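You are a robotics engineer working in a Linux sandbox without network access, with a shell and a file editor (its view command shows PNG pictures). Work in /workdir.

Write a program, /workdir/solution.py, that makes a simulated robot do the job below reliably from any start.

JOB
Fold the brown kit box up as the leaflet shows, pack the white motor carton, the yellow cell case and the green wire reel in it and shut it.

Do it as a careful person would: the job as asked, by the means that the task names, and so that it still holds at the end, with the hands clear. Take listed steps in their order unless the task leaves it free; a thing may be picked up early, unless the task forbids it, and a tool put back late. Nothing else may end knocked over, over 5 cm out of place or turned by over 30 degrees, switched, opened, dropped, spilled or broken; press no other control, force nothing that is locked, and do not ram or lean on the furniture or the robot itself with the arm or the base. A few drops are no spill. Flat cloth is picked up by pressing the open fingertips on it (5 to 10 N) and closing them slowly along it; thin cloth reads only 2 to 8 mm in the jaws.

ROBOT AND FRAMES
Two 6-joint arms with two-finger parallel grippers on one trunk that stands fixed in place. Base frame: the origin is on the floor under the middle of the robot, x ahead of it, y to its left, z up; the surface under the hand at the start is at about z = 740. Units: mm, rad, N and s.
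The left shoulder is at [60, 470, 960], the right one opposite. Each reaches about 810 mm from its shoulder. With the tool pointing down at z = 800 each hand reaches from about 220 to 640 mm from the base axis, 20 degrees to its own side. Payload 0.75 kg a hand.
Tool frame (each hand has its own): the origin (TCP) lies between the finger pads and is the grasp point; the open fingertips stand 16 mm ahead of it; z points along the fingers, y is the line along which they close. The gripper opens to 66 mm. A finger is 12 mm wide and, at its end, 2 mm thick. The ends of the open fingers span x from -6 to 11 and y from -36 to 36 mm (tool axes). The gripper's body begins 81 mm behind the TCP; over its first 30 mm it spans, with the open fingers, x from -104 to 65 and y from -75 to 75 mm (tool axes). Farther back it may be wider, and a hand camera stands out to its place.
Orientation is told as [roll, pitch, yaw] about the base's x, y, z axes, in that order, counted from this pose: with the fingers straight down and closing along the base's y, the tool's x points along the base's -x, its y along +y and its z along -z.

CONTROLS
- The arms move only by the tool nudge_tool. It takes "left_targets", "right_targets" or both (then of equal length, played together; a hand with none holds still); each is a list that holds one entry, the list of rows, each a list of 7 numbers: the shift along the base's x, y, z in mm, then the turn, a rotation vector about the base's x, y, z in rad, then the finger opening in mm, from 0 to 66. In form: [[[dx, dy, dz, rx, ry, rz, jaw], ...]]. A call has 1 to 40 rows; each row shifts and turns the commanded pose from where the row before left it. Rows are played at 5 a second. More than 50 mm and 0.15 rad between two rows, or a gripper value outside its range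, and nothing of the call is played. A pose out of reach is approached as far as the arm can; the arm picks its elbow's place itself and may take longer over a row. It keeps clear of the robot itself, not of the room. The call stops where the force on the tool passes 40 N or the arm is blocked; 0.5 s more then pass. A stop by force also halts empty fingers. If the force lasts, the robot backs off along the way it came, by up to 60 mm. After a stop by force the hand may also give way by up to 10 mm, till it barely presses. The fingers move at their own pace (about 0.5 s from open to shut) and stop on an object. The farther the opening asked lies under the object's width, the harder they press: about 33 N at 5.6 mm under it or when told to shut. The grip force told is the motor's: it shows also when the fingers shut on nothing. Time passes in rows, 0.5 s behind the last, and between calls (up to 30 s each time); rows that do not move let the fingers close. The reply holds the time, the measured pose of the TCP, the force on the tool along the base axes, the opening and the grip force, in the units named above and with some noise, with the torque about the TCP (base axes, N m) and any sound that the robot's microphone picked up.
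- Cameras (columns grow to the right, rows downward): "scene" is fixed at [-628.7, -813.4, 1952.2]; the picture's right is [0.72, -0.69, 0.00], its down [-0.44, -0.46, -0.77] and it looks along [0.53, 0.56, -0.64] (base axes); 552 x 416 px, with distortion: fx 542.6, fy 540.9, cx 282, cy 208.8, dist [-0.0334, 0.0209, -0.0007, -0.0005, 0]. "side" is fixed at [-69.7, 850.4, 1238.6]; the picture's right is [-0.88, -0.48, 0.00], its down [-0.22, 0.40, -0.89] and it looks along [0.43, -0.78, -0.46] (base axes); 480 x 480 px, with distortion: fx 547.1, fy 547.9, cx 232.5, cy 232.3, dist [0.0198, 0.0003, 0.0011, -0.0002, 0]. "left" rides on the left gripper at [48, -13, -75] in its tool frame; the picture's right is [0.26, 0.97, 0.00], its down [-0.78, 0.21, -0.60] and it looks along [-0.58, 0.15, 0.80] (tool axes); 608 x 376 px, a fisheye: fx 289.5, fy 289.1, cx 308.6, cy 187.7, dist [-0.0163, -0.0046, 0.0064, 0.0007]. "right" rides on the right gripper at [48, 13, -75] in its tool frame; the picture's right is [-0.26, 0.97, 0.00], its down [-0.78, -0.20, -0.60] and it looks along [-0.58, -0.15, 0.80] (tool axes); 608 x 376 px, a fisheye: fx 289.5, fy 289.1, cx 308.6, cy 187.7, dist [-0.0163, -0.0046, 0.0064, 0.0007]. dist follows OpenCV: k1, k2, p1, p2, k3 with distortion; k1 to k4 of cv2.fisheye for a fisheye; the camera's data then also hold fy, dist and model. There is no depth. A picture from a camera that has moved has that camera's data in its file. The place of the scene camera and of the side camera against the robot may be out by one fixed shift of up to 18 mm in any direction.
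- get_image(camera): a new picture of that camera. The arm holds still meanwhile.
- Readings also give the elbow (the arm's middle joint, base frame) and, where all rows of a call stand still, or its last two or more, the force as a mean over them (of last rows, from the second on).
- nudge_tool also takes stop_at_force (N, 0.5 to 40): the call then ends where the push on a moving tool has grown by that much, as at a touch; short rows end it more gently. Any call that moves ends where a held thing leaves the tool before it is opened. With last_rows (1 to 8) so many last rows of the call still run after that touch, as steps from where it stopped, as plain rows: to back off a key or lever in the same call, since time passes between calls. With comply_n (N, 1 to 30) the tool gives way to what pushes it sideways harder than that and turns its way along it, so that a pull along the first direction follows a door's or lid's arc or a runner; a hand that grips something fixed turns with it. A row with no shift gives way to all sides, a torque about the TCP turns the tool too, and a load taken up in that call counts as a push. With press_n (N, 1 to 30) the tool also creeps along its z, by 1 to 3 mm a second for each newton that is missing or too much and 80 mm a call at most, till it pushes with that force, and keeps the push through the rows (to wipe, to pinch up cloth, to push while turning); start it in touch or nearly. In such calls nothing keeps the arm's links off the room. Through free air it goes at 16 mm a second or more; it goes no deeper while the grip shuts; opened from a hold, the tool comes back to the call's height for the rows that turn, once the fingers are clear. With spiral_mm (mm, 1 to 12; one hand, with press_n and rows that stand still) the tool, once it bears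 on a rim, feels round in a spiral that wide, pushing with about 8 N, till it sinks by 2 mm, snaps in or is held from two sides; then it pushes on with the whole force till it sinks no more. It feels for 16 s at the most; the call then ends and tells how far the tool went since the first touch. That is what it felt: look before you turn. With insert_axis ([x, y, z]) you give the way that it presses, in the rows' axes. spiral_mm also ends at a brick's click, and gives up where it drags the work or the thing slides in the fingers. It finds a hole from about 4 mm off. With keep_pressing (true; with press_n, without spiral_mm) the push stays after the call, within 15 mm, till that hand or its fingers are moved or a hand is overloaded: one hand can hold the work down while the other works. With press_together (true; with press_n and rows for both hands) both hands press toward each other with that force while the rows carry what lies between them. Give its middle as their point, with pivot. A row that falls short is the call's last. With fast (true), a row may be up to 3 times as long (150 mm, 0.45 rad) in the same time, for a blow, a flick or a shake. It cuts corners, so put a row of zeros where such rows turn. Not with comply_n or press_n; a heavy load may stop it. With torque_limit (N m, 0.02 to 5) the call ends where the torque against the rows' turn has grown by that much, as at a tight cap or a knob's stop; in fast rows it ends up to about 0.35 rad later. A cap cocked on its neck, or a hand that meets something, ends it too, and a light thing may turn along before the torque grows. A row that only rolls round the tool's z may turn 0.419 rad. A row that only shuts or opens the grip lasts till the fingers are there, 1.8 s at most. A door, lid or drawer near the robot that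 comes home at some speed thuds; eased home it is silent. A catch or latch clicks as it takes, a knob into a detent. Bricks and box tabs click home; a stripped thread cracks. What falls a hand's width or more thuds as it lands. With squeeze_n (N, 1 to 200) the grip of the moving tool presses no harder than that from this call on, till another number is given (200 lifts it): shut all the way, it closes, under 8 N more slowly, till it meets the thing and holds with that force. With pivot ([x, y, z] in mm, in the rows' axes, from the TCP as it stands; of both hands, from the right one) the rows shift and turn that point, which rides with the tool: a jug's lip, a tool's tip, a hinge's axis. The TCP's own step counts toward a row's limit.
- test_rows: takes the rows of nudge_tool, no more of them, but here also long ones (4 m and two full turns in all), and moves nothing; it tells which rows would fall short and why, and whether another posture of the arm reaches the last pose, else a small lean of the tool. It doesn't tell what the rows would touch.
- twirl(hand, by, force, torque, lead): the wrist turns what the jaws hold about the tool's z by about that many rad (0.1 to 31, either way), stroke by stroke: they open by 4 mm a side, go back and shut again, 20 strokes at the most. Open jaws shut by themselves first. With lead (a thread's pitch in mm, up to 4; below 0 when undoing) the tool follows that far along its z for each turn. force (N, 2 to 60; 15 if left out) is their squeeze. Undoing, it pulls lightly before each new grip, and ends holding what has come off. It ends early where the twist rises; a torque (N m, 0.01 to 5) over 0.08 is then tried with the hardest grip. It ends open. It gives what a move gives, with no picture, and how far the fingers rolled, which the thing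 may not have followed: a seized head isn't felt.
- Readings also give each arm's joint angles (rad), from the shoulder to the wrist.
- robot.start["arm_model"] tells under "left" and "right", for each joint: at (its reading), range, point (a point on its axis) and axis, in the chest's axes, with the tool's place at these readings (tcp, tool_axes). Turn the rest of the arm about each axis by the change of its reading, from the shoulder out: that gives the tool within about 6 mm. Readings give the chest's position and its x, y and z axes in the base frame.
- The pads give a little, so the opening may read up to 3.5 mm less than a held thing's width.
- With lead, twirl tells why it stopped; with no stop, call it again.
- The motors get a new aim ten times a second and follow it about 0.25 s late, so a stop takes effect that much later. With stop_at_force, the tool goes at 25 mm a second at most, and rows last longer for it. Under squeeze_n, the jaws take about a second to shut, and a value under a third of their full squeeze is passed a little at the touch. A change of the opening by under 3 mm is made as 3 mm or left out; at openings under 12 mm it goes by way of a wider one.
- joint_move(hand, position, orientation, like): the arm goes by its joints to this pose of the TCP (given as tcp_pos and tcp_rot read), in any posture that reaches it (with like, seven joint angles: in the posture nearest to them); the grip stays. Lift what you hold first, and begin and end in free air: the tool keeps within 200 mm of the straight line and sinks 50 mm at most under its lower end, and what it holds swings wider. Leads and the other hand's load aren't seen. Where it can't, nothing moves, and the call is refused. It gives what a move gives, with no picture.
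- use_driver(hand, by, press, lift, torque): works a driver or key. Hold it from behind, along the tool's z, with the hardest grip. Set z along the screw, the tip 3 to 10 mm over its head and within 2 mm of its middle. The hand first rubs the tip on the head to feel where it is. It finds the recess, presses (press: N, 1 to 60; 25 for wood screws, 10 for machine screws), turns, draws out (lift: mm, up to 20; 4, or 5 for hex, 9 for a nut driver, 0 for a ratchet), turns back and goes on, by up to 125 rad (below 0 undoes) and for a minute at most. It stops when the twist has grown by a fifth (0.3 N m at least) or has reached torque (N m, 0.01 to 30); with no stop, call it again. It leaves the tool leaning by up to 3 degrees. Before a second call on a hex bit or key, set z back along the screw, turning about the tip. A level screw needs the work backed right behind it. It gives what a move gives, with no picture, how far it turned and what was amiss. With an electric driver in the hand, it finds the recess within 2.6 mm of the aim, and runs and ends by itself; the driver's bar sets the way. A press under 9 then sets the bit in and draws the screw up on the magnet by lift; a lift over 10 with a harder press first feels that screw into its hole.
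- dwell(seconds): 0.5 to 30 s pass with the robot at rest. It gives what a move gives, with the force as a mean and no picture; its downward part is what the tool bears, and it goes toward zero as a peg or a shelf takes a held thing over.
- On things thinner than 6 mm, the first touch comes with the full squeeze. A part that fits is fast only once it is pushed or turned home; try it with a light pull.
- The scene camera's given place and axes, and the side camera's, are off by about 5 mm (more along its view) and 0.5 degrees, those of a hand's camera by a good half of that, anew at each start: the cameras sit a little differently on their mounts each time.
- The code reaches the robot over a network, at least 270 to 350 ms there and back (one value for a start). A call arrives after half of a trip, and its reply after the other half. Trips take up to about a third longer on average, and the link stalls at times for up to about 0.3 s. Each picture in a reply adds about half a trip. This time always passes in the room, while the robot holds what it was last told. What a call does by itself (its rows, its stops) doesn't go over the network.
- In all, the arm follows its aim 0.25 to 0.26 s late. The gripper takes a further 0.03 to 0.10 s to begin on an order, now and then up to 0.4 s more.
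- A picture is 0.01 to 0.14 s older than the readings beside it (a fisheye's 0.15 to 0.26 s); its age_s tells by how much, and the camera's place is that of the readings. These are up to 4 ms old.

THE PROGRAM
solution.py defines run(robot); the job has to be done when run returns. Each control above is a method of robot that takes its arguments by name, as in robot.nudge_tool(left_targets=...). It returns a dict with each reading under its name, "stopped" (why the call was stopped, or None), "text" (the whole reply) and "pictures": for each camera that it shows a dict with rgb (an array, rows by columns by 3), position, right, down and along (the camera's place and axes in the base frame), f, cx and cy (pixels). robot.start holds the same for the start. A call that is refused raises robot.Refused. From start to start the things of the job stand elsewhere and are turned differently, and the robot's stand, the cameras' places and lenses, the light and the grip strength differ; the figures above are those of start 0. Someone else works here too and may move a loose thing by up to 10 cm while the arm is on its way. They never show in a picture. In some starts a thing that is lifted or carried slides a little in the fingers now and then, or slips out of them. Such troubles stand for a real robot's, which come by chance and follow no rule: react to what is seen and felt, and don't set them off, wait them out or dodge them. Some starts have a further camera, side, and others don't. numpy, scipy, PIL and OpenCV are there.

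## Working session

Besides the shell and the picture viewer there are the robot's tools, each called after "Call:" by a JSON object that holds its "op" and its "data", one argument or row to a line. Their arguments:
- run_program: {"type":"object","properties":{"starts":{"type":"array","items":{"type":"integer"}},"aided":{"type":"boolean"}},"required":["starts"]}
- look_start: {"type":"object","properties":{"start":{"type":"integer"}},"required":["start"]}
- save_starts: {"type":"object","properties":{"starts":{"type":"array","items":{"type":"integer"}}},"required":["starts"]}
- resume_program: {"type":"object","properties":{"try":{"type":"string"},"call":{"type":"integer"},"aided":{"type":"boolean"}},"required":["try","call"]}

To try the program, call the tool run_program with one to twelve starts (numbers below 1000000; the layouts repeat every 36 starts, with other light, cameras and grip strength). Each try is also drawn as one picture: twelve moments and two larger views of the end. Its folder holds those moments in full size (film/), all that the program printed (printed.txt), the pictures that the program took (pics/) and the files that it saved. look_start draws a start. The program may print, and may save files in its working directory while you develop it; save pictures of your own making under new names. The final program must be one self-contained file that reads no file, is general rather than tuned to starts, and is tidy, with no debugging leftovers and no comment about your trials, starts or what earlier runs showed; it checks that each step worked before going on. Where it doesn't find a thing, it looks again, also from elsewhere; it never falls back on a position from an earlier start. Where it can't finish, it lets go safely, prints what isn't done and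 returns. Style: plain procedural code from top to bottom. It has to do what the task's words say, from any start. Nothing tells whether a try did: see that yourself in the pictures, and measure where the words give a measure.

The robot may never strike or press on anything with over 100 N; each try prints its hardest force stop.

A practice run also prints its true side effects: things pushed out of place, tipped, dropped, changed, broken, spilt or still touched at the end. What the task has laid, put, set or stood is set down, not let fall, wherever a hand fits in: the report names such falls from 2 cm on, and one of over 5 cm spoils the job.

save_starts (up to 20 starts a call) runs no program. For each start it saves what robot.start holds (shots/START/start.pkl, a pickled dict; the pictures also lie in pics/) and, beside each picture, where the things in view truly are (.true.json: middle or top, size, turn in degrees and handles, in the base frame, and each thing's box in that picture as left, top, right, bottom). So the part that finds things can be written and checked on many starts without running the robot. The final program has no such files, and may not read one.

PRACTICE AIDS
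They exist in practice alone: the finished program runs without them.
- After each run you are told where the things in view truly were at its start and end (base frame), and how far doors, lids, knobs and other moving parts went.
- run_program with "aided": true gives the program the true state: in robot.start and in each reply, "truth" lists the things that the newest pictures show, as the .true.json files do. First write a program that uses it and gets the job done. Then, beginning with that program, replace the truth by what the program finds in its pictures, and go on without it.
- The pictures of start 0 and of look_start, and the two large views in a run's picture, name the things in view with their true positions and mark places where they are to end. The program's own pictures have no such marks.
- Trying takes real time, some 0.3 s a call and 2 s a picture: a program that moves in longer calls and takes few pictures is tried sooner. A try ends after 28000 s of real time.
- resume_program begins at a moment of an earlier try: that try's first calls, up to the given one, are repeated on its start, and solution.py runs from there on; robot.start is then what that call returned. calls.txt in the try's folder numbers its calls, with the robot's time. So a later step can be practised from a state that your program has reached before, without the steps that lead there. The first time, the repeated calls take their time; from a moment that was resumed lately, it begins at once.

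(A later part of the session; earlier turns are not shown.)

View /workdir/m.png

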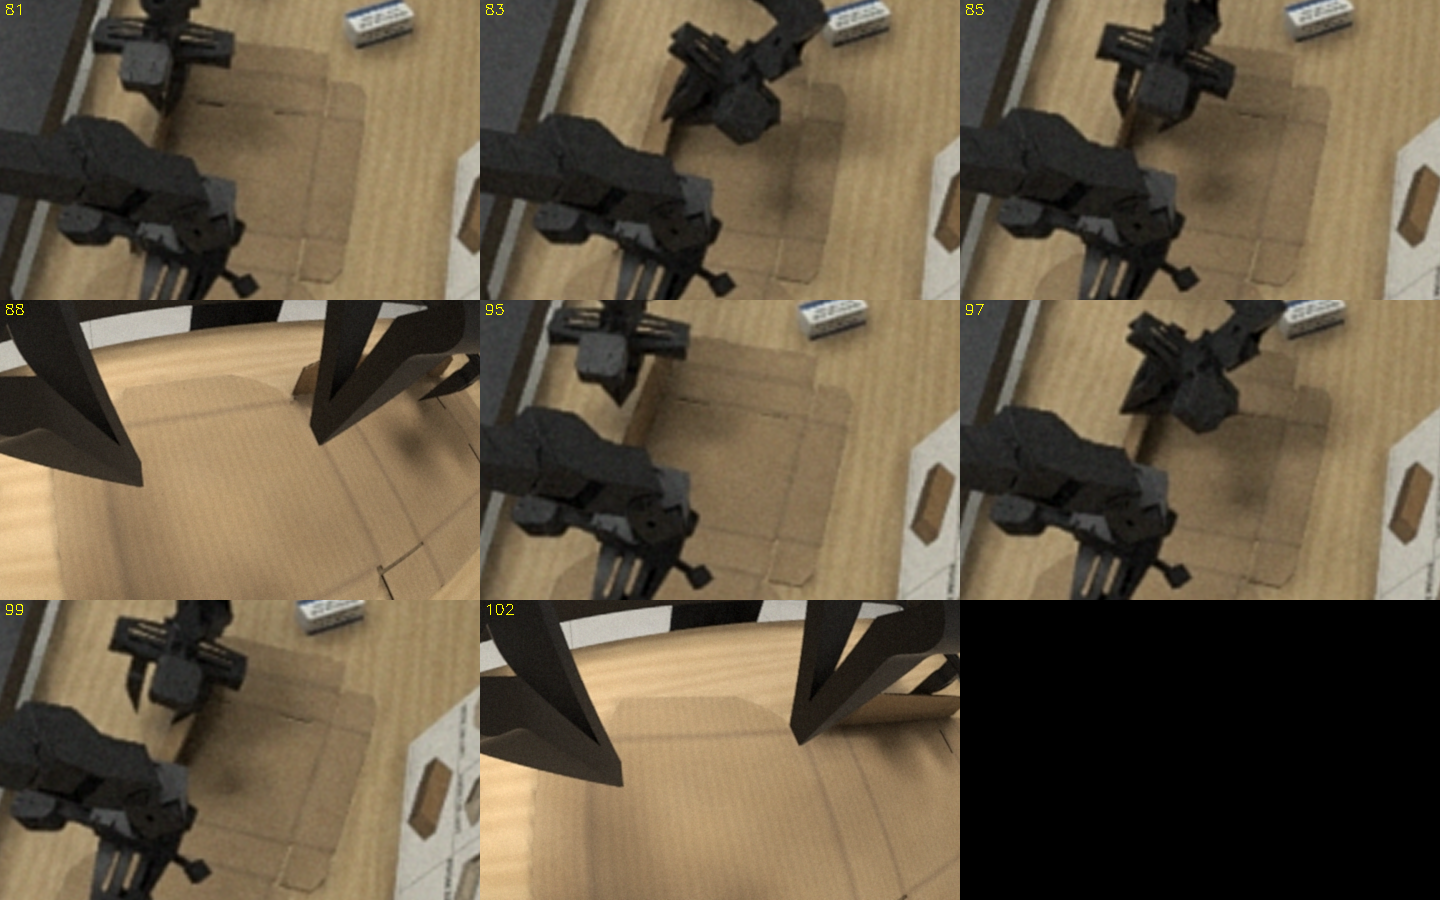

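```bash
cd /workdir; ls; ls dev runs | head -80; wc -l dev/*.py solution.py
```

```text
dev
geo.py
m.png
m2.png
pics
runs
shots
solution.py
start0
summ.py
dev:
__pycache__
base.py
boxm.py
cam.py
coll.py
ctl.py
e1.py
flatfit.py
mock.py
rob.py
sheet.py

runs:
003_start5
004_start8
005_start8
006_start14
007_start14
008_start14
009_start14
010_start14
011_start14
012_start14
013_start14
014_start14
015_start14
016_start14
017_start14
018_start14
019_start14
020_start14
021_start14
   55 dev/base.py
   58 dev/boxm.py
   30 dev/cam.py
   21 dev/coll.py
   97 dev/ctl.py
   22 dev/e1.py
   57 dev/flatfit.py
   40 dev/mock.py
   44 dev/rob.py
   14 dev/sheet.py
   24 solution.py
  462 total
```

```bash
cd /workdir; cat dev/base.py dev/ctl.py dev/boxm.py
```

```text
import numpy as np, cv2, time, os, sys, pickle
from scipy.spatial.transform import Rotation as Rot
np.set_printoptions(precision=2,suppress=True,linewidth=160)
R0=np.diag([-1.,1.,-1.])
def rpy2R(r): return Rot.from_euler('xyz',r).as_matrix()@R0
def R2rpy(R): return Rot.from_matrix(R@R0).as_euler('xyz')
def unit(v): v=np.asarray(v,float); return v/np.linalg.norm(v)
def frame(z,y=None,x=None):
    z=unit(z)
    if y is not None:
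        y=np.asarray(y,float); y=unit(y-z*(y@z)); x=np.cross(y,z)
    else:
        x=np.asarray(x,float); x=unit(x-z*(x@z)); y=np.cross(z,x)
    return np.column_stack([x,y,z])
def pose(r,h): return np.array(r[h+'_tcp_pos'],float),rpy2R(r[h+'_tcp_rot'])
def rows_to(p0,Ra,p1,Rb,jaw,step=30,rstep=0.12,n=None):
    d=np.asarray(p1,float)-p0; w=Rot.from_matrix(Rb@Ra.T).as_rotvec()
    n=n or max(1,int(np.ceil(max(np.linalg.norm(d)/step,np.linalg.norm(w)/rstep))))
    return [[*map(float,d/n),*map(float,w/n),float(jaw)] for _ in range(n)]
SGN={'left':-1,'right':1}
QLO=np.array([-3.05433,-1.81514,0.03491,-3.05433,-1.8326,-3.05433]); QHI=np.array([3.05433,1.22173,3.10669,3.05433,2.19911,3.05433])
def Rx(a): c,s=np.cos(a),np.sin(a); return np.array([[1,0,0],[0,c,-s],[0,s,c]])
def Ry(a): c,s=np.cos(a),np.sin(a); return np.array([[c,0,s],[0,1,0],[-s,0,c]])
def Rz(a): c,s=np.cos(a),np.sin(a); return np.array([[c,-s,0],[s,c,0],[0,0,1]])
def shoulder(h): return np.array([60.,-470.*SGN[h],960.])
def fk(h,q,full=False):
    s=SGN[h]; A=Rz(s*q[0]); B=A@Ry(q[1]); C=B@Ry(q[2]); D=C@Rz(s*q[3]); E=D@Ry(q[4]); F=E@Rz(s*q[5])
    S=shoulder(h); e=S+B@[60,0,300]; w=e+C@[0,0,300]; p=w+F@[0,0,199.7]
    if full: return p,F,[S,S,e,w,w,w],[s*A[:,2],A[:,1],A[:,1],s*C[:,2],D[:,1],s*F[:,2]]
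    return p,F
def ik(h,p,R,like=None):
    s=SGN[h]; w=np.asarray(p,float)-199.7*R[:,2]-shoulder(h)
    q1=np.arctan2(w[1],w[0]); rho=np.hypot(w[0],w[1]); d=np.linalg.norm(w); a=np.hypot(60,300)
    c=(d*d+a*a-300**2)/(2*d*a); c2=(d*d-a*a-300**2)/(2*a*300)
    if abs(c)>1 or abs(c2)>1: return None
    off=np.arctan2(60,300); q2=np.arctan2(rho,w[2])-np.arccos(c)-off; q3=np.arccos(c2)+off
    M=(Rz(q1)@Ry(q2+q3)).T@R
    q5=np.arccos(np.clip(M[2,2],-1,1)); q4=np.arctan2(M[1,2],M[0,2]); q6=np.arctan2(M[2,1],-M[2,0])
    q=np.array([s*q1,q2,q3,s*q4,q5,s*q6])
    if like is not None:
        wr=lambda x:(x+np.pi)%(2*np.pi)-np.pi
        alt=np.array([q[0],q2,q3,wr(q[3]+np.pi),-q5,wr(q[5]+np.pi)])
        if np.abs(alt-like).sum()<np.abs(q-like).sum(): q=alt
    return q
def qof(r,h): return np.delete(np.array(r[h+'_joint angles'],float),2)
def lean(az,tilt,roll=0):
    """fingers pointing down, tilted toward heading az; roll 0: closing line level, hand camera underneath"""
    return Rz(az)@Ry(np.pi-tilt)@Rz(roll)
D=np.radians
def jac(h,q):
    p,R,P,A=fk(h,q,True)
    return np.array([np.r_[np.cross(a,(p-o)/1000),a] for o,a in zip(P,A)]).T
def grav(h,q):
    p,R,P,A=fk(h,q,True); c=[(P[1]+P[2])/2,(P[2]+P[3])/2,P[3]+R[:,2]*110-R[:,0]*12]; m=[.8,.9,1.1]; first=[1,2,5]
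    return np.array([sum(np.cross(c[k]-P[j],[0,0,-9.81*m[k]])@A[j]/1000 for k in range(3) if j<=first[k]) for j in range(6)])
from boxm import *
G={}; T0=time.time()
BAND=np.array([3,23,9,1.5,5,3.5])/1000; SAG=np.array([0,3.1,1.0,10,6,5])/1000
STIFF=np.array([130,200,600,36,100,25.])
TIP=np.array([3.,0,16])
CAL={14:{'left':[-8.4,12.1,-21.6,1.4,40.9,-37.4],'right':[-5.6,14.6,-22.1,-20.5,41.1,63.6]}}
def log(*a):
    with open('log.txt','a') as f: print(*a,file=f)
def f1(v,n=1): return '['+' '.join(f'{a:.{n}f}' for a in v)+']'
def init(robot,cal=None):
    r=robot.start; G.update(robot=robot,r=r,rec=[],n=0,box={})
    for h in SGN:
        p,R=pose(r,h); q=qof(r,h); cmd=(p+[0,0,8.4],R@Rot.from_rotvec([-.017*SGN[h],-.015,0]).as_matrix())
        G[h]=dict(cmd=cmd,q=q,e=q-ik(h,*cmd,like=q),mid=np.zeros(6),jaw=float(np.clip(r[h+'_finger_gap'],0,66)),off=np.array(cal[h])/1000 if cal else np.zeros(6),way=np.zeros(6),push=np.zeros(6))
    if 'truth' in r: G['box']=box_from_truth({t['name']:t for t in r['truth']})
def save(): log('wall',round(time.time()-T0)); pickle.dump(G['rec'],open('rec.pkl','wb'))
def qread(h): return ik(h,*pose(G['r'],h),like=qof(G['r'],h))
def tip(h,q=None):
    p,R=fk(h,(qread(h) if q is None else q)+G[h]['off']); return p+R@TIP,R
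def aim(h): return tip(h,G[h]['q'])
def inbox(p): b=G['box']; return Rz(b['yaw']).T@(p-[b['x'],b['y'],740])
def W(p): b=G['box']; return Rz(b['yaw'])@np.asarray(p,float)+[b['x'],b['y'],740]
def WR(R): return Rz(G['box']['yaw'])@R
def follow(paths,tag='',free=False,**kw):
    """paths: {hand:[(tip,R,jaw[,push]),...]} true poses; push: force (N) to exert, optionally at a point of the tool"""
    n=max(len(v) for v in paths.values()); rows={}
    for h,v in paths.items():
        A=G[h]; rows[h]=[]
        for row in (v+[v[-1]]*n)[:n]:
            p,R,j=row[:3]; push=np.asarray(row[3],float) if len(row)>3 else np.zeros(3)
            q=ik(h,p-R@TIP,R,like=A['q']+A['off'])
            if q is None: raise RuntimeError(f'{tag}: {h} cannot reach {p}')
            q=q-A['off']; dq=q-A['q']; w=np.clip(np.abs(dq)/.0015,0,1); A['way']=(1-w)*A['way']+w*np.sign(dq); A['q']=q
            at=R@(row[4] if len(row)>4 else TIP)/1000; tau=jac(h,q+A['off']).T@np.r_[push,np.cross(at,push)]
            qc=q-(A['mid']+SAG*grav(h,q)-BAND*A['way'])+tau/STIFF; pc,Rc=fk(h,qc); p0,Ra=A['cmd']
            d=pc-p0; d*=min(1,49/(np.linalg.norm(d)+1e-9)); w=Rot.from_matrix(Rc@Ra.T).as_rotvec(); w*=min(1,.148/(np.linalg.norm(w)+1e-9))
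            rows[h].append([*map(float,d),*map(float,w),float(j)]); A['cmd']=(p0+d,Rot.from_rotvec(w).as_matrix()@Ra); A['jaw']=j
    before={h:qread(h) for h in paths}
    for k in range(0,n,40):
        r=G['r']=G['robot'].nudge_tool(**{h+'_targets':[v[k:k+40]] for h,v in rows.items()},**kw); G['n']+=1
        if r['stopped']: break
    out=[]
    for h in paths:
        A=G[h]; q=qread(h); p,R=tip(h); a,Ra=aim(h); B=Rz(G['box'].get('yaw',0)).T; A['err']=q-A['q']
        if free and not r['stopped']: A['mid']=A['mid']+.8*np.clip(A['err'],-.008,.008)*(np.abs(A['way'])>.9)*(np.abs(q-before[h])>.001)
        if r['stopped']: A['cmd']=pose(r,h); A['q']=q
        out.append(f"{h[0]} {f1(inbox(p))} d{f1(B@(p-a))} r{f1(np.degrees(B@Rot.from_matrix(R@Ra.T).as_rotvec()))} F{f1(B@r[h+'_force'],0)} g{r[h+'_finger_gap']}")
    extra=[l for l in r['text'].split('\n') if not l.startswith(('t:','left_','right_','chest','left joints','right joints','stop'))]
    log(G['n'],tag,' | '.join(out),r['stopped'] or '',extra or '')
    G['rec'].append(dict(kind='move',tag=tag,r={k:v for k,v in r.items() if k not in('pictures','truth')},st={h:dict(G[h]) for h in SGN},n=G['n']))
    return r
def line(a,b,jaw,step=30,rstep=0.1,n=None,push=(0,0,0)):
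    d=np.asarray(b[0],float)-a[0]; w=Rot.from_matrix(b[1]@a[1].T).as_rotvec()
    n=n or max(1,int(np.ceil(max(np.linalg.norm(d)/step,np.linalg.norm(w)/rstep))))
    return [(a[0]+d*i/n,Rot.from_rotvec(w*i/n).as_matrix()@a[1],jaw,push) for i in range(1,n+1)]
def go(h,p=None,R=None,jaw=None,tag='',step=30,hold=1,push=(0,0,0),free=False,**kw):
    a=aim(h); p=a[0] if p is None else np.array(p,float); R=a[1] if R is None else R
    jaw=G[h]['jaw'] if jaw is None else jaw; v=line(a,(p,R),jaw,step,push=push)
    return follow({h:v+v[-1:]*hold},tag,free,**kw)
def snap(c,tag=''):
    q=G['robot'].get_image(camera=c); G['n']+=1; p=q['pictures'][c]
    T={t['name']:t for t in q.get('truth',[])}
    G['rec'].append(dict(kind='pic',tag=tag,cam=c,pic=dict(p),truth=T,r={k:v for k,v in G['r'].items() if k not in('pictures','truth')},n=G['n'],st={h:dict(G[h]) for h in SGN}))
    if T:
        b=T.get('brown kit box',{}); G['seen']=box_from_truth(T,G.get('seen') or G['box'])
        log(G['n'],'PIC',c,tag,b.get('centre'),b.get('yaw'),b.get('tilt'),' '.join(f"{k}={T['brown kit box '+v]['now']}" for k,v in TN.items() if abs(T.get('brown kit box '+v,{}).get('now',0))>0.9))
    return p,T
def sync():
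    if not hasattr(G['robot'],'rep'): G['box']=dict(G['seen'])
def raw(moves,tag='',**kw):
    """moves: {hand:[(shift in box frame,jaw[,rotvec in box frame]),...]} plain rows, no compensation"""
    B=Rz(G['box']['yaw']); rows={}
    for h,v in moves.items():
        A=G[h]; rows[h]=[]
        for m in v:
            d=B@np.asarray(m[0],float); w=B@np.asarray(m[2] if len(m)>2 else (0,0,0),float); rows[h].append([*map(float,d),*map(float,w),float(m[1])]); A['jaw']=m[1]
            T=Rot.from_rotvec(w).as_matrix(); A['cmd']=(A['cmd'][0]+d,T@A['cmd'][1]); p,R=fk(h,A['q']); A['q']=ik(h,p+d,T@R,like=A['q'])
    r=G['r']=G['robot'].nudge_tool(**{h+'_targets':[v] for h,v in rows.items()},**kw); G['n']+=1; out=[]
    for h in moves:
        A=G[h]; p,R=tip(h); a,Ra=aim(h)
        if r['stopped']: A['cmd']=pose(r,h); A['q']=qread(h)
        out.append(f"{h[0]} {f1(inbox(p))} d{f1(B.T@(p-a))} r{f1(np.degrees(B.T@Rot.from_matrix(R@Ra.T).as_rotvec()))} F{f1(B.T@r[h+'_force'],0)} g{r[h+'_finger_gap']}/{r[h+'_gripper_force']}")
    extra=[l for l in r['text'].split('\n') if not l.startswith(('t:','left_','right_','chest','left joints','right joints','stop'))]
    log(G['n'],tag,' | '.join(out),r['stopped'] or '',extra or '')
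    G['rec'].append(dict(kind='move',tag=tag,r={k:v for k,v in r.items() if k not in('pictures','truth')},st={h:dict(G[h]) for h in SGN},n=G['n']))
    return r

def resume(robot,run,n):
    import glob
    rec=pickle.load(open(glob.glob(f'/workdir/runs/{run}*/rec.pkl')[0],'rb')); x=[x for x in rec if x['n']==n][-1]
    G.update(robot=robot,r=x['r'],rec=[],n=n,**{h:dict(x['st'][h]) for h in SGN}); G['box']={}
    for y in rec:
        if y['n']<=n and y['kind']=='pic' and y['truth']: G['box']=box_from_truth(y['truth'],G['box'])
    G['seen']=dict(G['box']); G['rec']=[y for y in rec if y['n']<=n and y['kind']=='pic'][-1:]
def wait(s): G['robot'].dwell(seconds=s); G['n']+=1
def gap(h): return float(np.clip(G['r'][h+'_finger_gap'],0,66))
def look(tag='',c='scene'): snap(c,tag); sync()
from base import *
from cam import proj_c, camRt
from scipy.ndimage import gaussian_filter1d, map_coordinates
# panel: parent, hinge point, hinge axis, outline (anticlockwise), kind of each outline edge (o free edge, h own hinge, - skip)
def _panels():
    P={'base':(None,None,None,[(86.5,-91.5),(86.5,91.5),(-86.5,91.5),(-86.5,-91.5)],'----'),
     'front':('base',(0,-91.5),(-1,0),[(87.5,-91.5),(-87.5,-91.5),(-87.5,-140.5),(87.5,-140.5)],'hc-c'),
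     'top':('front',(0,-140.5),(-1,0),[(83,-140.5),(-83,-140.5),(-83,-147.4),(83,-147.4)],'----'),
     'inner':('top',(0,-147.4),(-1,0),[(83,-147.4),(-83,-147.4),(-83,-192.5),(-64,-192.5),(-61,-196),(-29,-196),(-26,-192.5),(26,-192.5),(29,-196),(61,-196),(64,-192.5),(83,-192.5)],'-oo-o-o-o-oo'),
     'back':('base',(0,91.5),(1,0),[(-87.5,91.5),(87.5,91.5),(87.5,140.6),(-87.5,140.6)],'hc-c'),
     'lid':('back',(0,140.6),(1,0),[(-82,140.6),(82,140.6),(82,313.5),(-82,313.5)],'h---'),
     'flap':('lid',(0,313.5),(1,0),[(-76,313.5),(76,313.5),(66,353.7),(-66,353.7)],'hooo')}
    for s,n in((1,'+'),(-1,'-')):
        for name,par,pt,ax,poly,kind in(
          ('side','base',(86.5,0),(0,-1),[(86.5,88),(86.5,-88),(135.5,-88),(135.5,88)],'h-o-'),
          ('fear','side'+n,(0,-88),(-1,0),[(133.5,-88),(89.5,-88),(89.5,-147),(122,-147),(133.5,-126)],'hcooo'),
          ('bear','side'+n,(0,88),(1,0),[(89.5,88),(134.5,88),(134.5,125),(122,143.5),(89.5,143.5)],'hoooc'),
          ('wing','lid',(82,0),(0,-1),[(82,303),(82,147),(95,151),(110,168),(121,190),(121,292)],'h-oooo')):
            poly=[(s*x,y) for x,y in poly]
            if s<0: poly=[poly[1],poly[0]]+poly[:1:-1]; kind=kind[0]+kind[:0:-1]
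            P[name+n]=(par,(s*pt[0],pt[1]),(ax[0],s*ax[1]),poly,kind)
    return P
PANELS=_panels(); HINGES=[n for n in PANELS if n!='base']
def rod(a,t):
    K=np.array([[0,-a[2],a[1]],[a[2],0,-a[0]],[-a[1],a[0],0]]); return np.eye(3)+np.sin(t)*K+(1-np.cos(t))*K@K
def placed(box):
    """box: dict x,y,yaw + hinge angles (rad). Returns for each panel R,t mapping flat (X,Y,Z above mid plane) to base frame"""
    T={'base':(Rz(box['yaw']),np.array([box['x'],box['y'],741.5]))}
    for n,(par,pt,ax,_,_) in PANELS.items():
        if par:
            R,t=T[par]; H=rod((*ax,0),box.get(n,0.)); o=np.array([*pt,0.]); T[n]=(R@H,t+R@(o-H@o))
    return T
TN={'side+':'right side','side-':'left side','fear+':'right front ear','fear-':'left front ear','bear+':'right back ear','bear-':'left back ear','wing+':'right lid wing','wing-':'left lid wing','front':'front wall','top':'wall top','inner':'inner wall','back':'back wall','lid':'lid','flap':'lid flap'}
def box_from_truth(T,old=None):
    b=dict(old or {}); t=T.get('brown kit box')
    if t is None: return b
    b.update(x=t['centre'][0],y=t['centre'][1],yaw=D(t['yaw'])); A=[(0,0)]; Bp=[t['centre'][:2]]
    for n,v in TN.items():
        if 'brown kit box '+v in T: b[n]=D(T['brown kit box '+v]['now'])
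    PV={'side+':(86.5,0),'side-':(-86.5,0),'front':(0,-91.5),'back':(0,91.5),'lid':(0,140.6),'flap':(0,313.5),'top':(0,-140.5),'inner':(0,-147.4),'fear+':(111.8,-88),'fear-':(-111.8,-88),'bear+':(111.8,88),'bear-':(-111.8,88),'wing+':(82,227.3),'wing-':(-82,227.3)}
    P=placed({**b,'x':0,'y':0,'yaw':0})
    for n,v in PV.items():
        k='brown kit box '+TN[n]
        if k in T and all('brown kit box '+TN[m] in T for m in chain(n)): R,o=P[n]; A.append((R@[*v,0]+o)[:2]); Bp.append(T[k]['pivot'][:2])
    A=np.array(A,float); Bp=np.array(Bp,float)
    if len(A)>3:
        a=A-A.mean(0); c=Bp-Bp.mean(0); y=np.arctan2((a[:,0]*c[:,1]-a[:,1]*c[:,0]).sum(),(a*c).sum()); o=Bp.mean(0)-Rz(y)[:2,:2]@A.mean(0); b.update(x=o[0],y=o[1],yaw=y)
    return b
def chain(n):
    out=[]
    while n!='base': out.append(n); n=PANELS[n][0]
    return out
def draw(p,box,cam=None,k=1,col=(0,255,255)):
    R,t=cam or camRt(p); im=cv2.resize(p['rgb'][:,:,::-1],None,fx=k,fy=k,interpolation=cv2.INTER_CUBIC); T=placed(box)
    for n,(_,_,_,poly,_) in PANELS.items():
        a=np.array(poly+poly[:1],float); Q=np.concatenate([np.linspace(a[i],a[i+1],10) for i in range(len(poly))]); Q=(np.c_[Q,np.full(len(Q),1.5)]@T[n][0].T+T[n][1]-t)@R
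        if (Q[:,2]>-20).all(): cv2.polylines(im,[(((proj_c(p,Q)+.5)*k-.5)*8).astype(np.int32)],False,col,1,cv2.LINE_AA,3)
    return im
```

```bash
cd /workdir; cat dev/cam.py dev/flatfit.py dev/mock.py dev/coll.py dev/sheet.py solution.py; ls shots/14 shots/14/*; tail -30 runs/021_start14/log.txt
```

```text
import numpy as np, cv2, json, pickle, glob
def loadpic(path):
    p=json.load(open(path.replace('.png','.json'))); p['rgb']=cv2.imread(path)[:,:,::-1].copy(); return p
def camRt(p):
    R=np.array([p['right'],p['down'],p['along']],float).T
    u,_,vt=np.linalg.svd(R); return u@vt,np.array(p['position'],float)
def proj_c(p,Q):
    Q=np.asarray(Q,float); d=p['dist']
    if p['model']=='fisheye':
        r=np.hypot(Q[...,0],Q[...,1])+1e-9; th=np.arctan2(r,Q[...,2]); t2=th*th
        s=th*(1+t2*(d[0]+t2*(d[1]+t2*(d[2]+t2*d[3]))))/r
        x,y=Q[...,0]*s,Q[...,1]*s
    else:
        z=np.maximum(Q[...,2],1e-3); a,b=Q[...,0]/z,Q[...,1]/z; r2=np.minimum(a*a+b*b,2.0)
        k=1+r2*(d[0]+r2*(d[1]+r2*d[4]))
        x=a*k+2*d[2]*a*b+d[3]*(r2+2*a*a); y=b*k+d[2]*(r2+2*b*b)+2*d[3]*a*b
    return np.stack([p['f']*x+p['cx'],p['fy']*y+p['cy']],-1)
def proj(p,P):
    R,t=camRt(p); return proj_c(p,(np.asarray(P,float)-t)@R)
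def topdown(p,x0,x1,y0,y1,res=1.0,z=741):
    # picture: up = +x, left = +y
    X,Y=np.meshgrid(np.arange(x1,x0,-res),np.arange(y1,y0,-res),indexing='ij')
    uv=proj(p,np.stack([X,Y,np.full_like(X,z,dtype=float)],-1)).astype(np.float32)
    return cv2.remap(p['rgb'],uv[...,0],uv[...,1],cv2.INTER_LINEAR)
def truth(s):
    T={}
    for f in glob.glob(f'/workdir/shots/{s}/pics/*.true.json'):
        for t in json.load(open(f))['things']: T[t['name']]=t
    return T
def start(s): return pickle.load(open(f'/workdir/shots/{s}/start.pkl','rb'))
from boxm import *
def flat_marks(ds=9):
    segs=[]
    for n,(_,_,_,poly,kind) in PANELS.items():
        for i,k in enumerate(kind):
            if k in'oh': segs.append((poly[i],poly[(i+1)%len(poly)],k))
    segs+=[((-80,-144),(80,-144),'h')]
    for s in(1,-1): segs+=[((s*88.5,-92),(s*88.5,-140),'c'),((s*88.5,92),(s*88.5,140),'c'),((s*26,-84.6),(s*64,-84.6),'c')]
    P=[];T=[];K=[]
    for a,b,k in segs:
        a=np.array(a,float);b=np.array(b,float);L=np.linalg.norm(b-a);n=max(1,int(L/ds))
        for i in range(n): P.append(a+(b-a)*(i+.5)/n); T.append((b-a)/L); K.append(k)
    return np.array(P),np.array(T),np.array(K)
MP,MT,MK=flat_marks(); MN=MT[:,::-1]*[1,-1]
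def channels(p):
    f=np.log(p['rgb'].astype(np.float32)+4); lum=f.mean(2); hue=cv2.GaussianBlur(f[...,0]+f[...,2]-2*f[...,1],(0,0),1.)
    r=cv2.GaussianBlur(p['rgb'].astype(np.float32),(0,0),1.); warm=((r[...,0]-r[...,2])>0.13*r[...,0]+6)&(r[...,0]>np.percentile(r[...,0],85)*.33)
    ok=cv2.morphologyEx(warm.astype(np.uint8),cv2.MORPH_CLOSE,np.ones((9,9),np.uint8)); ok=cv2.erode(ok,np.ones((5,5),np.uint8))
    return lum,hue,ok
def responses(p,ch,R,t,W,ds=.5):
    """R,t: camera in the blank's frame (z=0 the table)"""
    lum,hue,okm=ch; s=np.arange(-W-10,W+10.1,ds); a=np.linspace(-4.5,4.5,7)
    z=np.where((MK=='o')&(((t[:2]-MP)*MN).sum(1)>0),0.5,3.)
    Q=MP[:,None,None]+s[None,:,None,None]*MN[:,None,None]+a[None,None,:,None]*MT[:,None,None]
    uv=proj_c(p,(np.concatenate([Q,np.broadcast_to(z[:,None,None,None],Q.shape[:-1]+(1,))],-1)-t)@R); co=[uv[...,1],uv[...,0]]
    L=map_coordinates(lum,co,order=1,mode='nearest').mean(2); H=map_coordinates(hue,co,order=1,mode='nearest').mean(2); ok=map_coordinates(okm,co,order=0).min(2)
    m=len(s)//2; px=np.linalg.norm(uv[:,m+2,3]-uv[:,m-2,3],axis=1)/(4*ds)
    g=lambda v,sg,o:gaussian_filter1d(v,sg/ds,axis=1,order=o,mode='nearest')*(sg/ds)**o*2.5
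    r=np.where((MK=='o')[:,None],np.minimum(np.abs(g(L,1.2,1)),.2)/.12*.5+np.clip(-g(H,2.,1)/.06,-1,1)*.7+np.clip(g(L,2,1)/.15,-.5,.5)*.4,np.where((MK=='h')[:,None],np.clip(g(L,2.,2)/.06,-1,1.3),np.clip(g(L,1.3,2)/.15,-1,1.5)))
    ok=cv2.erode(ok,np.ones((1,int(8/ds)+1),np.uint8))>0
    keep=np.abs(s)<=W
    return s[keep],np.where(ok,r,0)[:,keep],ok[:,keep],px,z
def fit_flat(p,R,t,prior=(.05,10.),sched=((26,(14,10,7,5)),(12,(5,3.5,2.5)),(6,(2.5,2,1.5))),show=False):
    ch=channels(p); R0_,t0=R,t
    for W,sigs in sched:
        s,r,ok,px,z=responses(p,ch,R,t,W); use=(ok.mean(1)>.5)&(px>.25); P=np.c_[MP,z][use]; N=np.c_[MN,0*z][use]; r=r[use]; px=px[use]; Ra,ta=R,t
        if use.sum()<10: return None
        rays=(P[:,None]+s[None,:,None]*N[:,None]-ta)@Ra
        for sg in sigs:
            for it in range(3):
                d=rays@R.T; H=t+d*((P[:,2:3]-t[2])/d[...,2])[...,None]; e=((H-P[:,None])*N[:,None]).sum(2)
                sd=np.maximum(sg,.8/px)[:,None]; w=np.exp(4*np.minimum(r,1.1)+1.5*r-.5*(e/sd)**2)*(r>.15); tot=w.sum(1); conf=tot/(tot+6*sd[:,0]/.5)
                w=w/(tot[:,None]+1e-9); em=(w*e).sum(1); var=(w*e*e).sum(1)-em**2; dm=(w[...,None]*d).sum(1)+1e-9; v=dm*((P[:,2]-t[2])/dm[:,2])[:,None]
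                n2=N-np.outer((N*dm).sum(1)/dm[:,2],[0,0,1]); J=np.c_[np.cross(v,n2),n2]
                wt=conf/(.15*var+.3**2+(.4/px)**2+(.25*sg)**2)
                Pi=np.diag([prior[0]**-2]*3+[prior[1]**-2]*3); x0=np.r_[Rot.from_matrix(R@R0_.T).as_rotvec(),t-t0]
                A=J.T@(wt[:,None]*J)+Pi; x=-np.linalg.solve(A,J.T@(wt*em)+Pi@x0)
                R=Rot.from_rotvec(x[:3]).as_matrix()@R; t=t+x[3:]
    return dict(R=R,t=t,A=A-Pi,n=int(use.sum()),good=float(conf.sum()),em=em,use=use,conf=conf,px=px)
def cam_in_box(p,box):
    R,t=camRt(p); B=Rz(box['yaw']); return B.T@R,B.T@(t-[box['x'],box['y'],740])
def fit_multi(p,box):
    R,t=cam_in_box(p,box); best=None
    for d in([0,0,0],[9,0,0],[-9,0,0],[0,9,0],[0,-9,0]):
        f=fit_flat(p,R,t+d)
        if f and(best is None or f['good']>best['good']): best=f
    return best
import sys,runpy,os,json,glob,copy
sys.path.insert(0,'/workdir/dev')
from base import *
import cam,coll
class Mock:
    class Refused(Exception): pass
    def __init__(s,st,T):
        s.start=dict(st); s.start['truth']=s.T=T; s.P={h:pose(st,h) for h in SGN}; s.q={h:qof(st,h) for h in SGN}; s.n=0; s.t=0; s.j={h:66 for h in SGN}
    def rep(s):
        r={k:v for k,v in s.start.items() if k!='pictures'}; r['text']=''; r['t']=round(s.t,1); r['pictures']={}
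        for h in SGN: r[h+'_tcp_pos']=list(s.P[h][0]); r[h+'_tcp_rot']=list(R2rpy(s.P[h][1])); r[h+'_joint angles']=list(np.insert(s.q[h],2,0)); r[h+'_finger_gap']=s.j[h]
        return r
    def nudge_tool(s,**kw):
        s.n+=1; H=[h for h in SGN if kw.get(h+'_targets')]; n=len(kw[H[0]+'_targets'][0]); assert 1<=n<=40; s.t+=n*.2; bad=set(); worst=(99,)
        for i in range(n):
            for h in H:
                r=kw[h+'_targets'][0][i]
                assert np.linalg.norm(r[:3])<=50 and np.linalg.norm(r[3:6])<=.15 and 0<=r[6]<=66,(s.n,r)
                p,R=s.P[h]; s.P[h]=(p+r[:3],Rot.from_rotvec(r[3:6]).as_matrix()@R); q=ik(h,*s.P[h],like=s.q[h]); s.j[h]=r[6]
                if q is None: bad.add(h+' reach'); continue
                if (q<QLO+.02).any() or (q>QHI-.02).any(): bad.add(h+' limit%s'%np.where((q<QLO+.02)|(q>QHI-.02))[0])
                if np.abs(q-s.q[h]).max()>.4: bad.add(h+' fast')
                if abs(q[4])<.2: bad.add(h+' singular')
                s.q[h]=q
            C={h:coll.parts(h,*s.P[h],s.j[h]) for h in SGN}; g=coll.handgap(C['left'],C['right']); worst=min(worst,g)
            for h in H:
                for k,v in C[h].items():
                    if k[0]!='f' and v[:,2].min()<748: bad.add(f'{h} {k} low')
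        if worst[0]<20: bad.add('hands %.0f %s %s'%worst)
        if bad: print('call',s.n,bad,*[s.q[h].round(1) for h in H])
        return s.rep()
    def dwell(s,seconds): s.n+=1; return s.rep()
    def get_image(s,camera): s.n+=1; return dict(pictures={camera:s.start['pictures'][camera]},truth=s.T,text='')
if __name__=='__main__':
    n=int(sys.argv[1]); os.makedirs('/tmp/mock',exist_ok=True); os.chdir('/tmp/mock'); open('log.txt','w')
    st=cam.start(n); T=list(cam.truth(n).values())
    if len(sys.argv)>2:
        rec=pickle.load(open(glob.glob(f'/workdir/runs/{sys.argv[2]}*/rec.pkl')[0],'rb')); x=[x for x in rec if x['n']==int(sys.argv[3])][-1]; st={**st,**x['r']}
        for h in SGN: st[h+'_tcp_pos']=x['st'][h]['cmd'][0]; st[h+'_tcp_rot']=R2rpy(x['st'][h]['cmd'][1])
    m=Mock(st,T); runpy.run_path('/workdir/solution.py')['run'](m); print('ok',m.n,'calls',m.t)
from boxm import *
def _box(lo,hi,ds=12):
    g=[np.linspace(a,b,max(2,int((b-a)/ds)+2)) for a,b in zip(lo,hi)]; P=np.stack(np.meshgrid(*g,indexing='ij'),-1).reshape(-1,3)
    return P[((P==lo)|(P==hi)).any(1)]
def _finger():
    out=[]
    for z in list(np.arange(16,-20,-3.))+list(np.arange(-20,-80,-6.)):
        x0=np.interp(-z,[-16,55,62,80],[-2,-31,-24,-24]); x1=np.interp(-z,[-16,25,45,58,64,80],[8,19,26,26,18,18]); y0=np.interp(-z,[-16,5,70],[0,0,6]); y1=np.interp(-z,[-16,30,45,80],[2,23,27,28])
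        for x in np.linspace(x0,x1,4): out+=[(x,y0,z),(x,y1,z)]
        out+=[(x0,(y0+y1)/2,z),(x1,(y0+y1)/2,z)]
    return np.array(out)
FING=_finger()
BODY={'rail':_box([-42,-77,-108],[-5,77,-74]),'body':_box([-42,-22,-140],[26,22,-81]),'d405':np.r_[_box([-106,-24,-140],[-62,24,-88]),_box([-120,-24,-140],[-100,24,-110])],'wrist':_box([-35,-35,-225],[35,35,-140],20)}
def parts(h,p,R,jaw):
    """p: TCP"""
    d=dict(BODY); d['eye']=_box([24,13*SGN[h]-12,-97],[64,13*SGN[h]+12,-73]); d['f+']=FING+[0,jaw/2,0]; d['f-']=FING*[1,-1,1]-[0,jaw/2,0]
    return {k:v@R.T+p for k,v in d.items()}
from scipy.spatial import cKDTree
def handgap(a,b):
    A=np.concatenate(list(a.values())); na=np.concatenate([[k]*len(v) for k,v in a.items()]); B=np.concatenate(list(b.values())); nb=np.concatenate([[k]*len(v) for k,v in b.items()])
    d,j=cKDTree(B).query(A); i=d.argmin(); return d[i],na[i],nb[j[i]]
import sys,pickle,glob,cv2,numpy as np
d=sorted(glob.glob('/workdir/runs/*'))[-1] if sys.argv[1]=='-' else glob.glob(f'/workdir/runs/{sys.argv[1]}*')[0]
R=[x for x in pickle.load(open(d+'/rec.pkl','rb')) if x['kind']=='pic']
sel=[int(a) for a in sys.argv[2:]]; R=[x for x in R if not sel or x['n'] in sel]; ims=[]
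sys.path.insert(0,'/workdir/dev'); import cam
for x in R:
    im=x['pic']['rgb'][:,:,::-1]
    if x['cam'] in SGN if False else x['cam'] in('left','right'): im=cv2.resize(im[::-1,::-1][76:,64:544],(480,300))
    else:
        b=x['truth'].get('brown kit box',{}).get('centre',[400,0,740]); p=x['pic']; u,v=cam.proj(p,np.array(b)+[0,0,25]); w=p['f']/np.linalg.norm(np.array(b)-p['position'])*270
        k=240/w; im=cv2.warpAffine(im,np.array([[k,0,240-k*u],[0,k,150-k*v]]),(480,300),flags=cv2.INTER_CUBIC)
    im=im.copy(); cv2.putText(im,f"{x['n']} {x['tag']}",(4,14),0,.5,(0,255,255),1); ims.append(im)
c=3 if len(ims)>4 else 2
ims+=[0*ims[0]]*(-len(ims)%c); cv2.imwrite('/workdir/m.png',np.vstack([np.hstack(ims[i:i+c]) for i in range(0,len(ims),c)]))
import sys; sys.path.insert(0,'/workdir/dev')
from ctl import *
def run(robot):
    resume(robot,'020',57) if robot.start['t']>0 else init(robot,CAL[14])
    try: main()
    finally: save()
def flatten(h,name,hinge,out,L,base,top,hold=0):
    B=Rz(out); H=np.array([*hinge,1.5]); u=20; r=L-u; th=G['box'][name]
    def on(t,phi,g,jaw=None,push=0,r=r):
        T=B@Ry(-D(phi)); return (W(H+B@Ry(-D(t))@[r,0,-1.5]-T@[g/2,0,0]),WR(T@base),g if jaw is None else jaw,(0,0,-push))
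    t0=np.degrees(th); a=on(t0,0,44,r=L); a=(W(H+B@[L*np.cos(th)-8,0,L*np.sin(th)-u]),a[1],44)
    go(h,a[0]+[0,0,40],a[1],44,free=True); go(h,a[0],free=True,step=10)
    follow({h:line(a,on(90,0,3),0,n=6)+[on(90,0,3,0)]},'grip',squeeze_n=200); snap('scene')
    follow({h:[on(90+p,p,3,0,p/15) for p in np.r_[np.arange(5,46,5),45]]},'over'); snap('scene')
    if hold:
        wait(hold); follow({h:[on(90+p,p,3,0) for p in np.r_[np.arange(40,-11,-5)]]+[on(80,-10,3,44)]*3},'back')
    else:
        follow({h:[on(*k) for k in((136,40,8,None,5),(137,35,14,None,7),(138,30,20,None,8),(140,25,28,None,9),(142,20,34,None,10),(145,15,40,None,10))]},'turn'); snap('scene')
        follow({h:[on(t,np.interp(t,[145,165],[15,3]),40,None,12) for t in np.r_[np.linspace(145,top,5)[1:],top,top]]},'flat'); snap('scene'); snap('right')
        follow({h:[on(t,0,40,None,0,r=r+(top-t)/8) for t in np.arange(top,75,-8)]},'back')
    go(h,aim(h)[0]+[0,0,50],tag='up'); look('rel')
def main():
    a=('left','side+',(86.5,-30),0,49,lean(D(90),D(8)))
    flatten(*a,0,.5); flatten(*a,0,30); flatten(*a,160); flatten(*a,175); wait(30); look()
shots/14/start.pkl

shots/14:
pics
start.pkl

shots/14/pics:
000_left.json
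000_left.png
000_left.true.json
000_right.json
000_right.png
000_right.true.json
000_scene.json
000_scene.png
000_scene.true.json
000_side.json
000_side.png
000_side.true.json
78  l [99.6 -29.9 66.4] d[-0.8 0.1 1.0] r[-0.0 0.2 0.0] F[6 -7 1] g44.5  
79  l [100.4 -31.4 23.7] d[0.0 -1.4 -1.6] r[-0.1 0.0 0.3] F[-1 1 4] g44.5  
80 grip l [87.8 -28.2 31.0] d[1.3 1.8 0.5] r[0.0 -0.2 -0.1] F[6 -7 2] g2.3  
81 PIC scene  [375.0, 38.0, 744.0] 178.0 1 side+=88.8 wing-=1.3
82 over l [66.1 -30.1 22.0] d[0.1 -0.1 -0.0] r[0.5 0.3 -0.3] F[9 -8 4] g2.3  
83 PIC scene  [379.0, 37.0, 743.0] 177.0 1 side+=132.7 wing-=1.3
84 turn l [47.9 -31.7 7.7] d[3.6 -1.7 -6.5] r[-0.8 -0.9 -0.7] F[-6 8 -3] g39.5  
85 PIC scene  [398.0, 33.0, 741.0] 174.0 0 side+=95.4 wing-=1.3
86 flat l [44.9 -31.1 4.0] d[5.1 -1.1 -6.7] r[-0.9 -0.6 -0.7] F[-4 6 -0] g39.1  
87 PIC scene  [401.0, 32.0, 741.0] 174.0 0 side+=88.3 wing-=1.3
88 PIC right  [401.0, 32.0, 741.0] 174.0 0 side+=88.2 wing-=1.3
89 back l [75.0 -28.7 42.8] d[0.2 1.3 3.1] r[0.3 0.1 -0.1] F[-6 8 -4] g39.5  
90 up l [77.1 -26.9 92.6] d[2.3 3.1 3.0] r[0.4 -0.0 -0.0] F[1 -1 -6] g39.5  
91 PIC scene rel [405.0, 31.0, 741.0] 174.0 0 side+=79.6 wing-=1.3
92  l [101.6 -28.2 63.9] d[1.2 1.8 -1.4] r[0.2 -0.1 -0.0] F[-2 1 3] g43.7  
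93  l [101.8 -29.2 27.4] d[1.4 0.8 2.1] r[0.2 -0.0 -0.0] F[-1 3 4] g43.7  
94 grip l [86.4 -29.8 31.2] d[-0.1 0.2 0.7] r[-0.1 -0.4 -0.2] F[6 -7 2] g0.0  
95 PIC scene  [405.0, 31.0, 741.0] 174.0 0 side+=79.6 wing-=1.3
96 over l [63.1 -29.2 26.9] d[-2.9 0.8 4.9] r[0.5 0.4 -0.1] F[4 -2 7] g0.0  
97 PIC scene  [407.0, 30.0, 741.0] 173.0 0 side+=123.7 wing-=1.3
98 turn l [47.7 -31.6 8.6] d[3.4 -1.6 -5.6] r[-0.7 -0.8 -0.5] F[-6 7 -1] g39.5  
99 PIC scene  [430.0, 26.0, 741.0] 169.0 0 side+=129.2 fear+=-1.1 bear+=-1.2 wing-=1.3
100 flat l [42.4 -33.4 -0.4] d[4.7 -3.4 -4.8] r[-1.3 -1.3 0.4] F[8 -8 22] g36.5  
101 PIC scene  [458.0, 17.0, 741.0] 165.0 0 side+=92.6 fear+=-1.1 bear+=-1.2 wing-=1.3
102 PIC right  [458.0, 17.0, 742.0] 165.0 0 side+=92.3 fear+=-1.1 bear+=-1.2 wing-=1.3
103 back l [74.9 -29.1 44.5] d[-0.9 0.9 3.1] r[0.0 -0.2 0.1] F[-6 8 -4] g39.9  
104 up l [77.0 -28.6 95.2] d[1.2 1.4 3.7] r[0.0 -0.0 0.0] F[-1 2 -4] g39.9  
105 PIC scene rel [462.0, 15.0, 742.0] 164.0 0 side+=80.1 fear+=-1.1 bear+=-1.2 wing-=1.3
107 PIC scene  [462.0, 15.0, 742.0] 164.0 0 side+=80.1 fear+=-1.1 bear+=-1.2 wing-=1.3
wall 97
```

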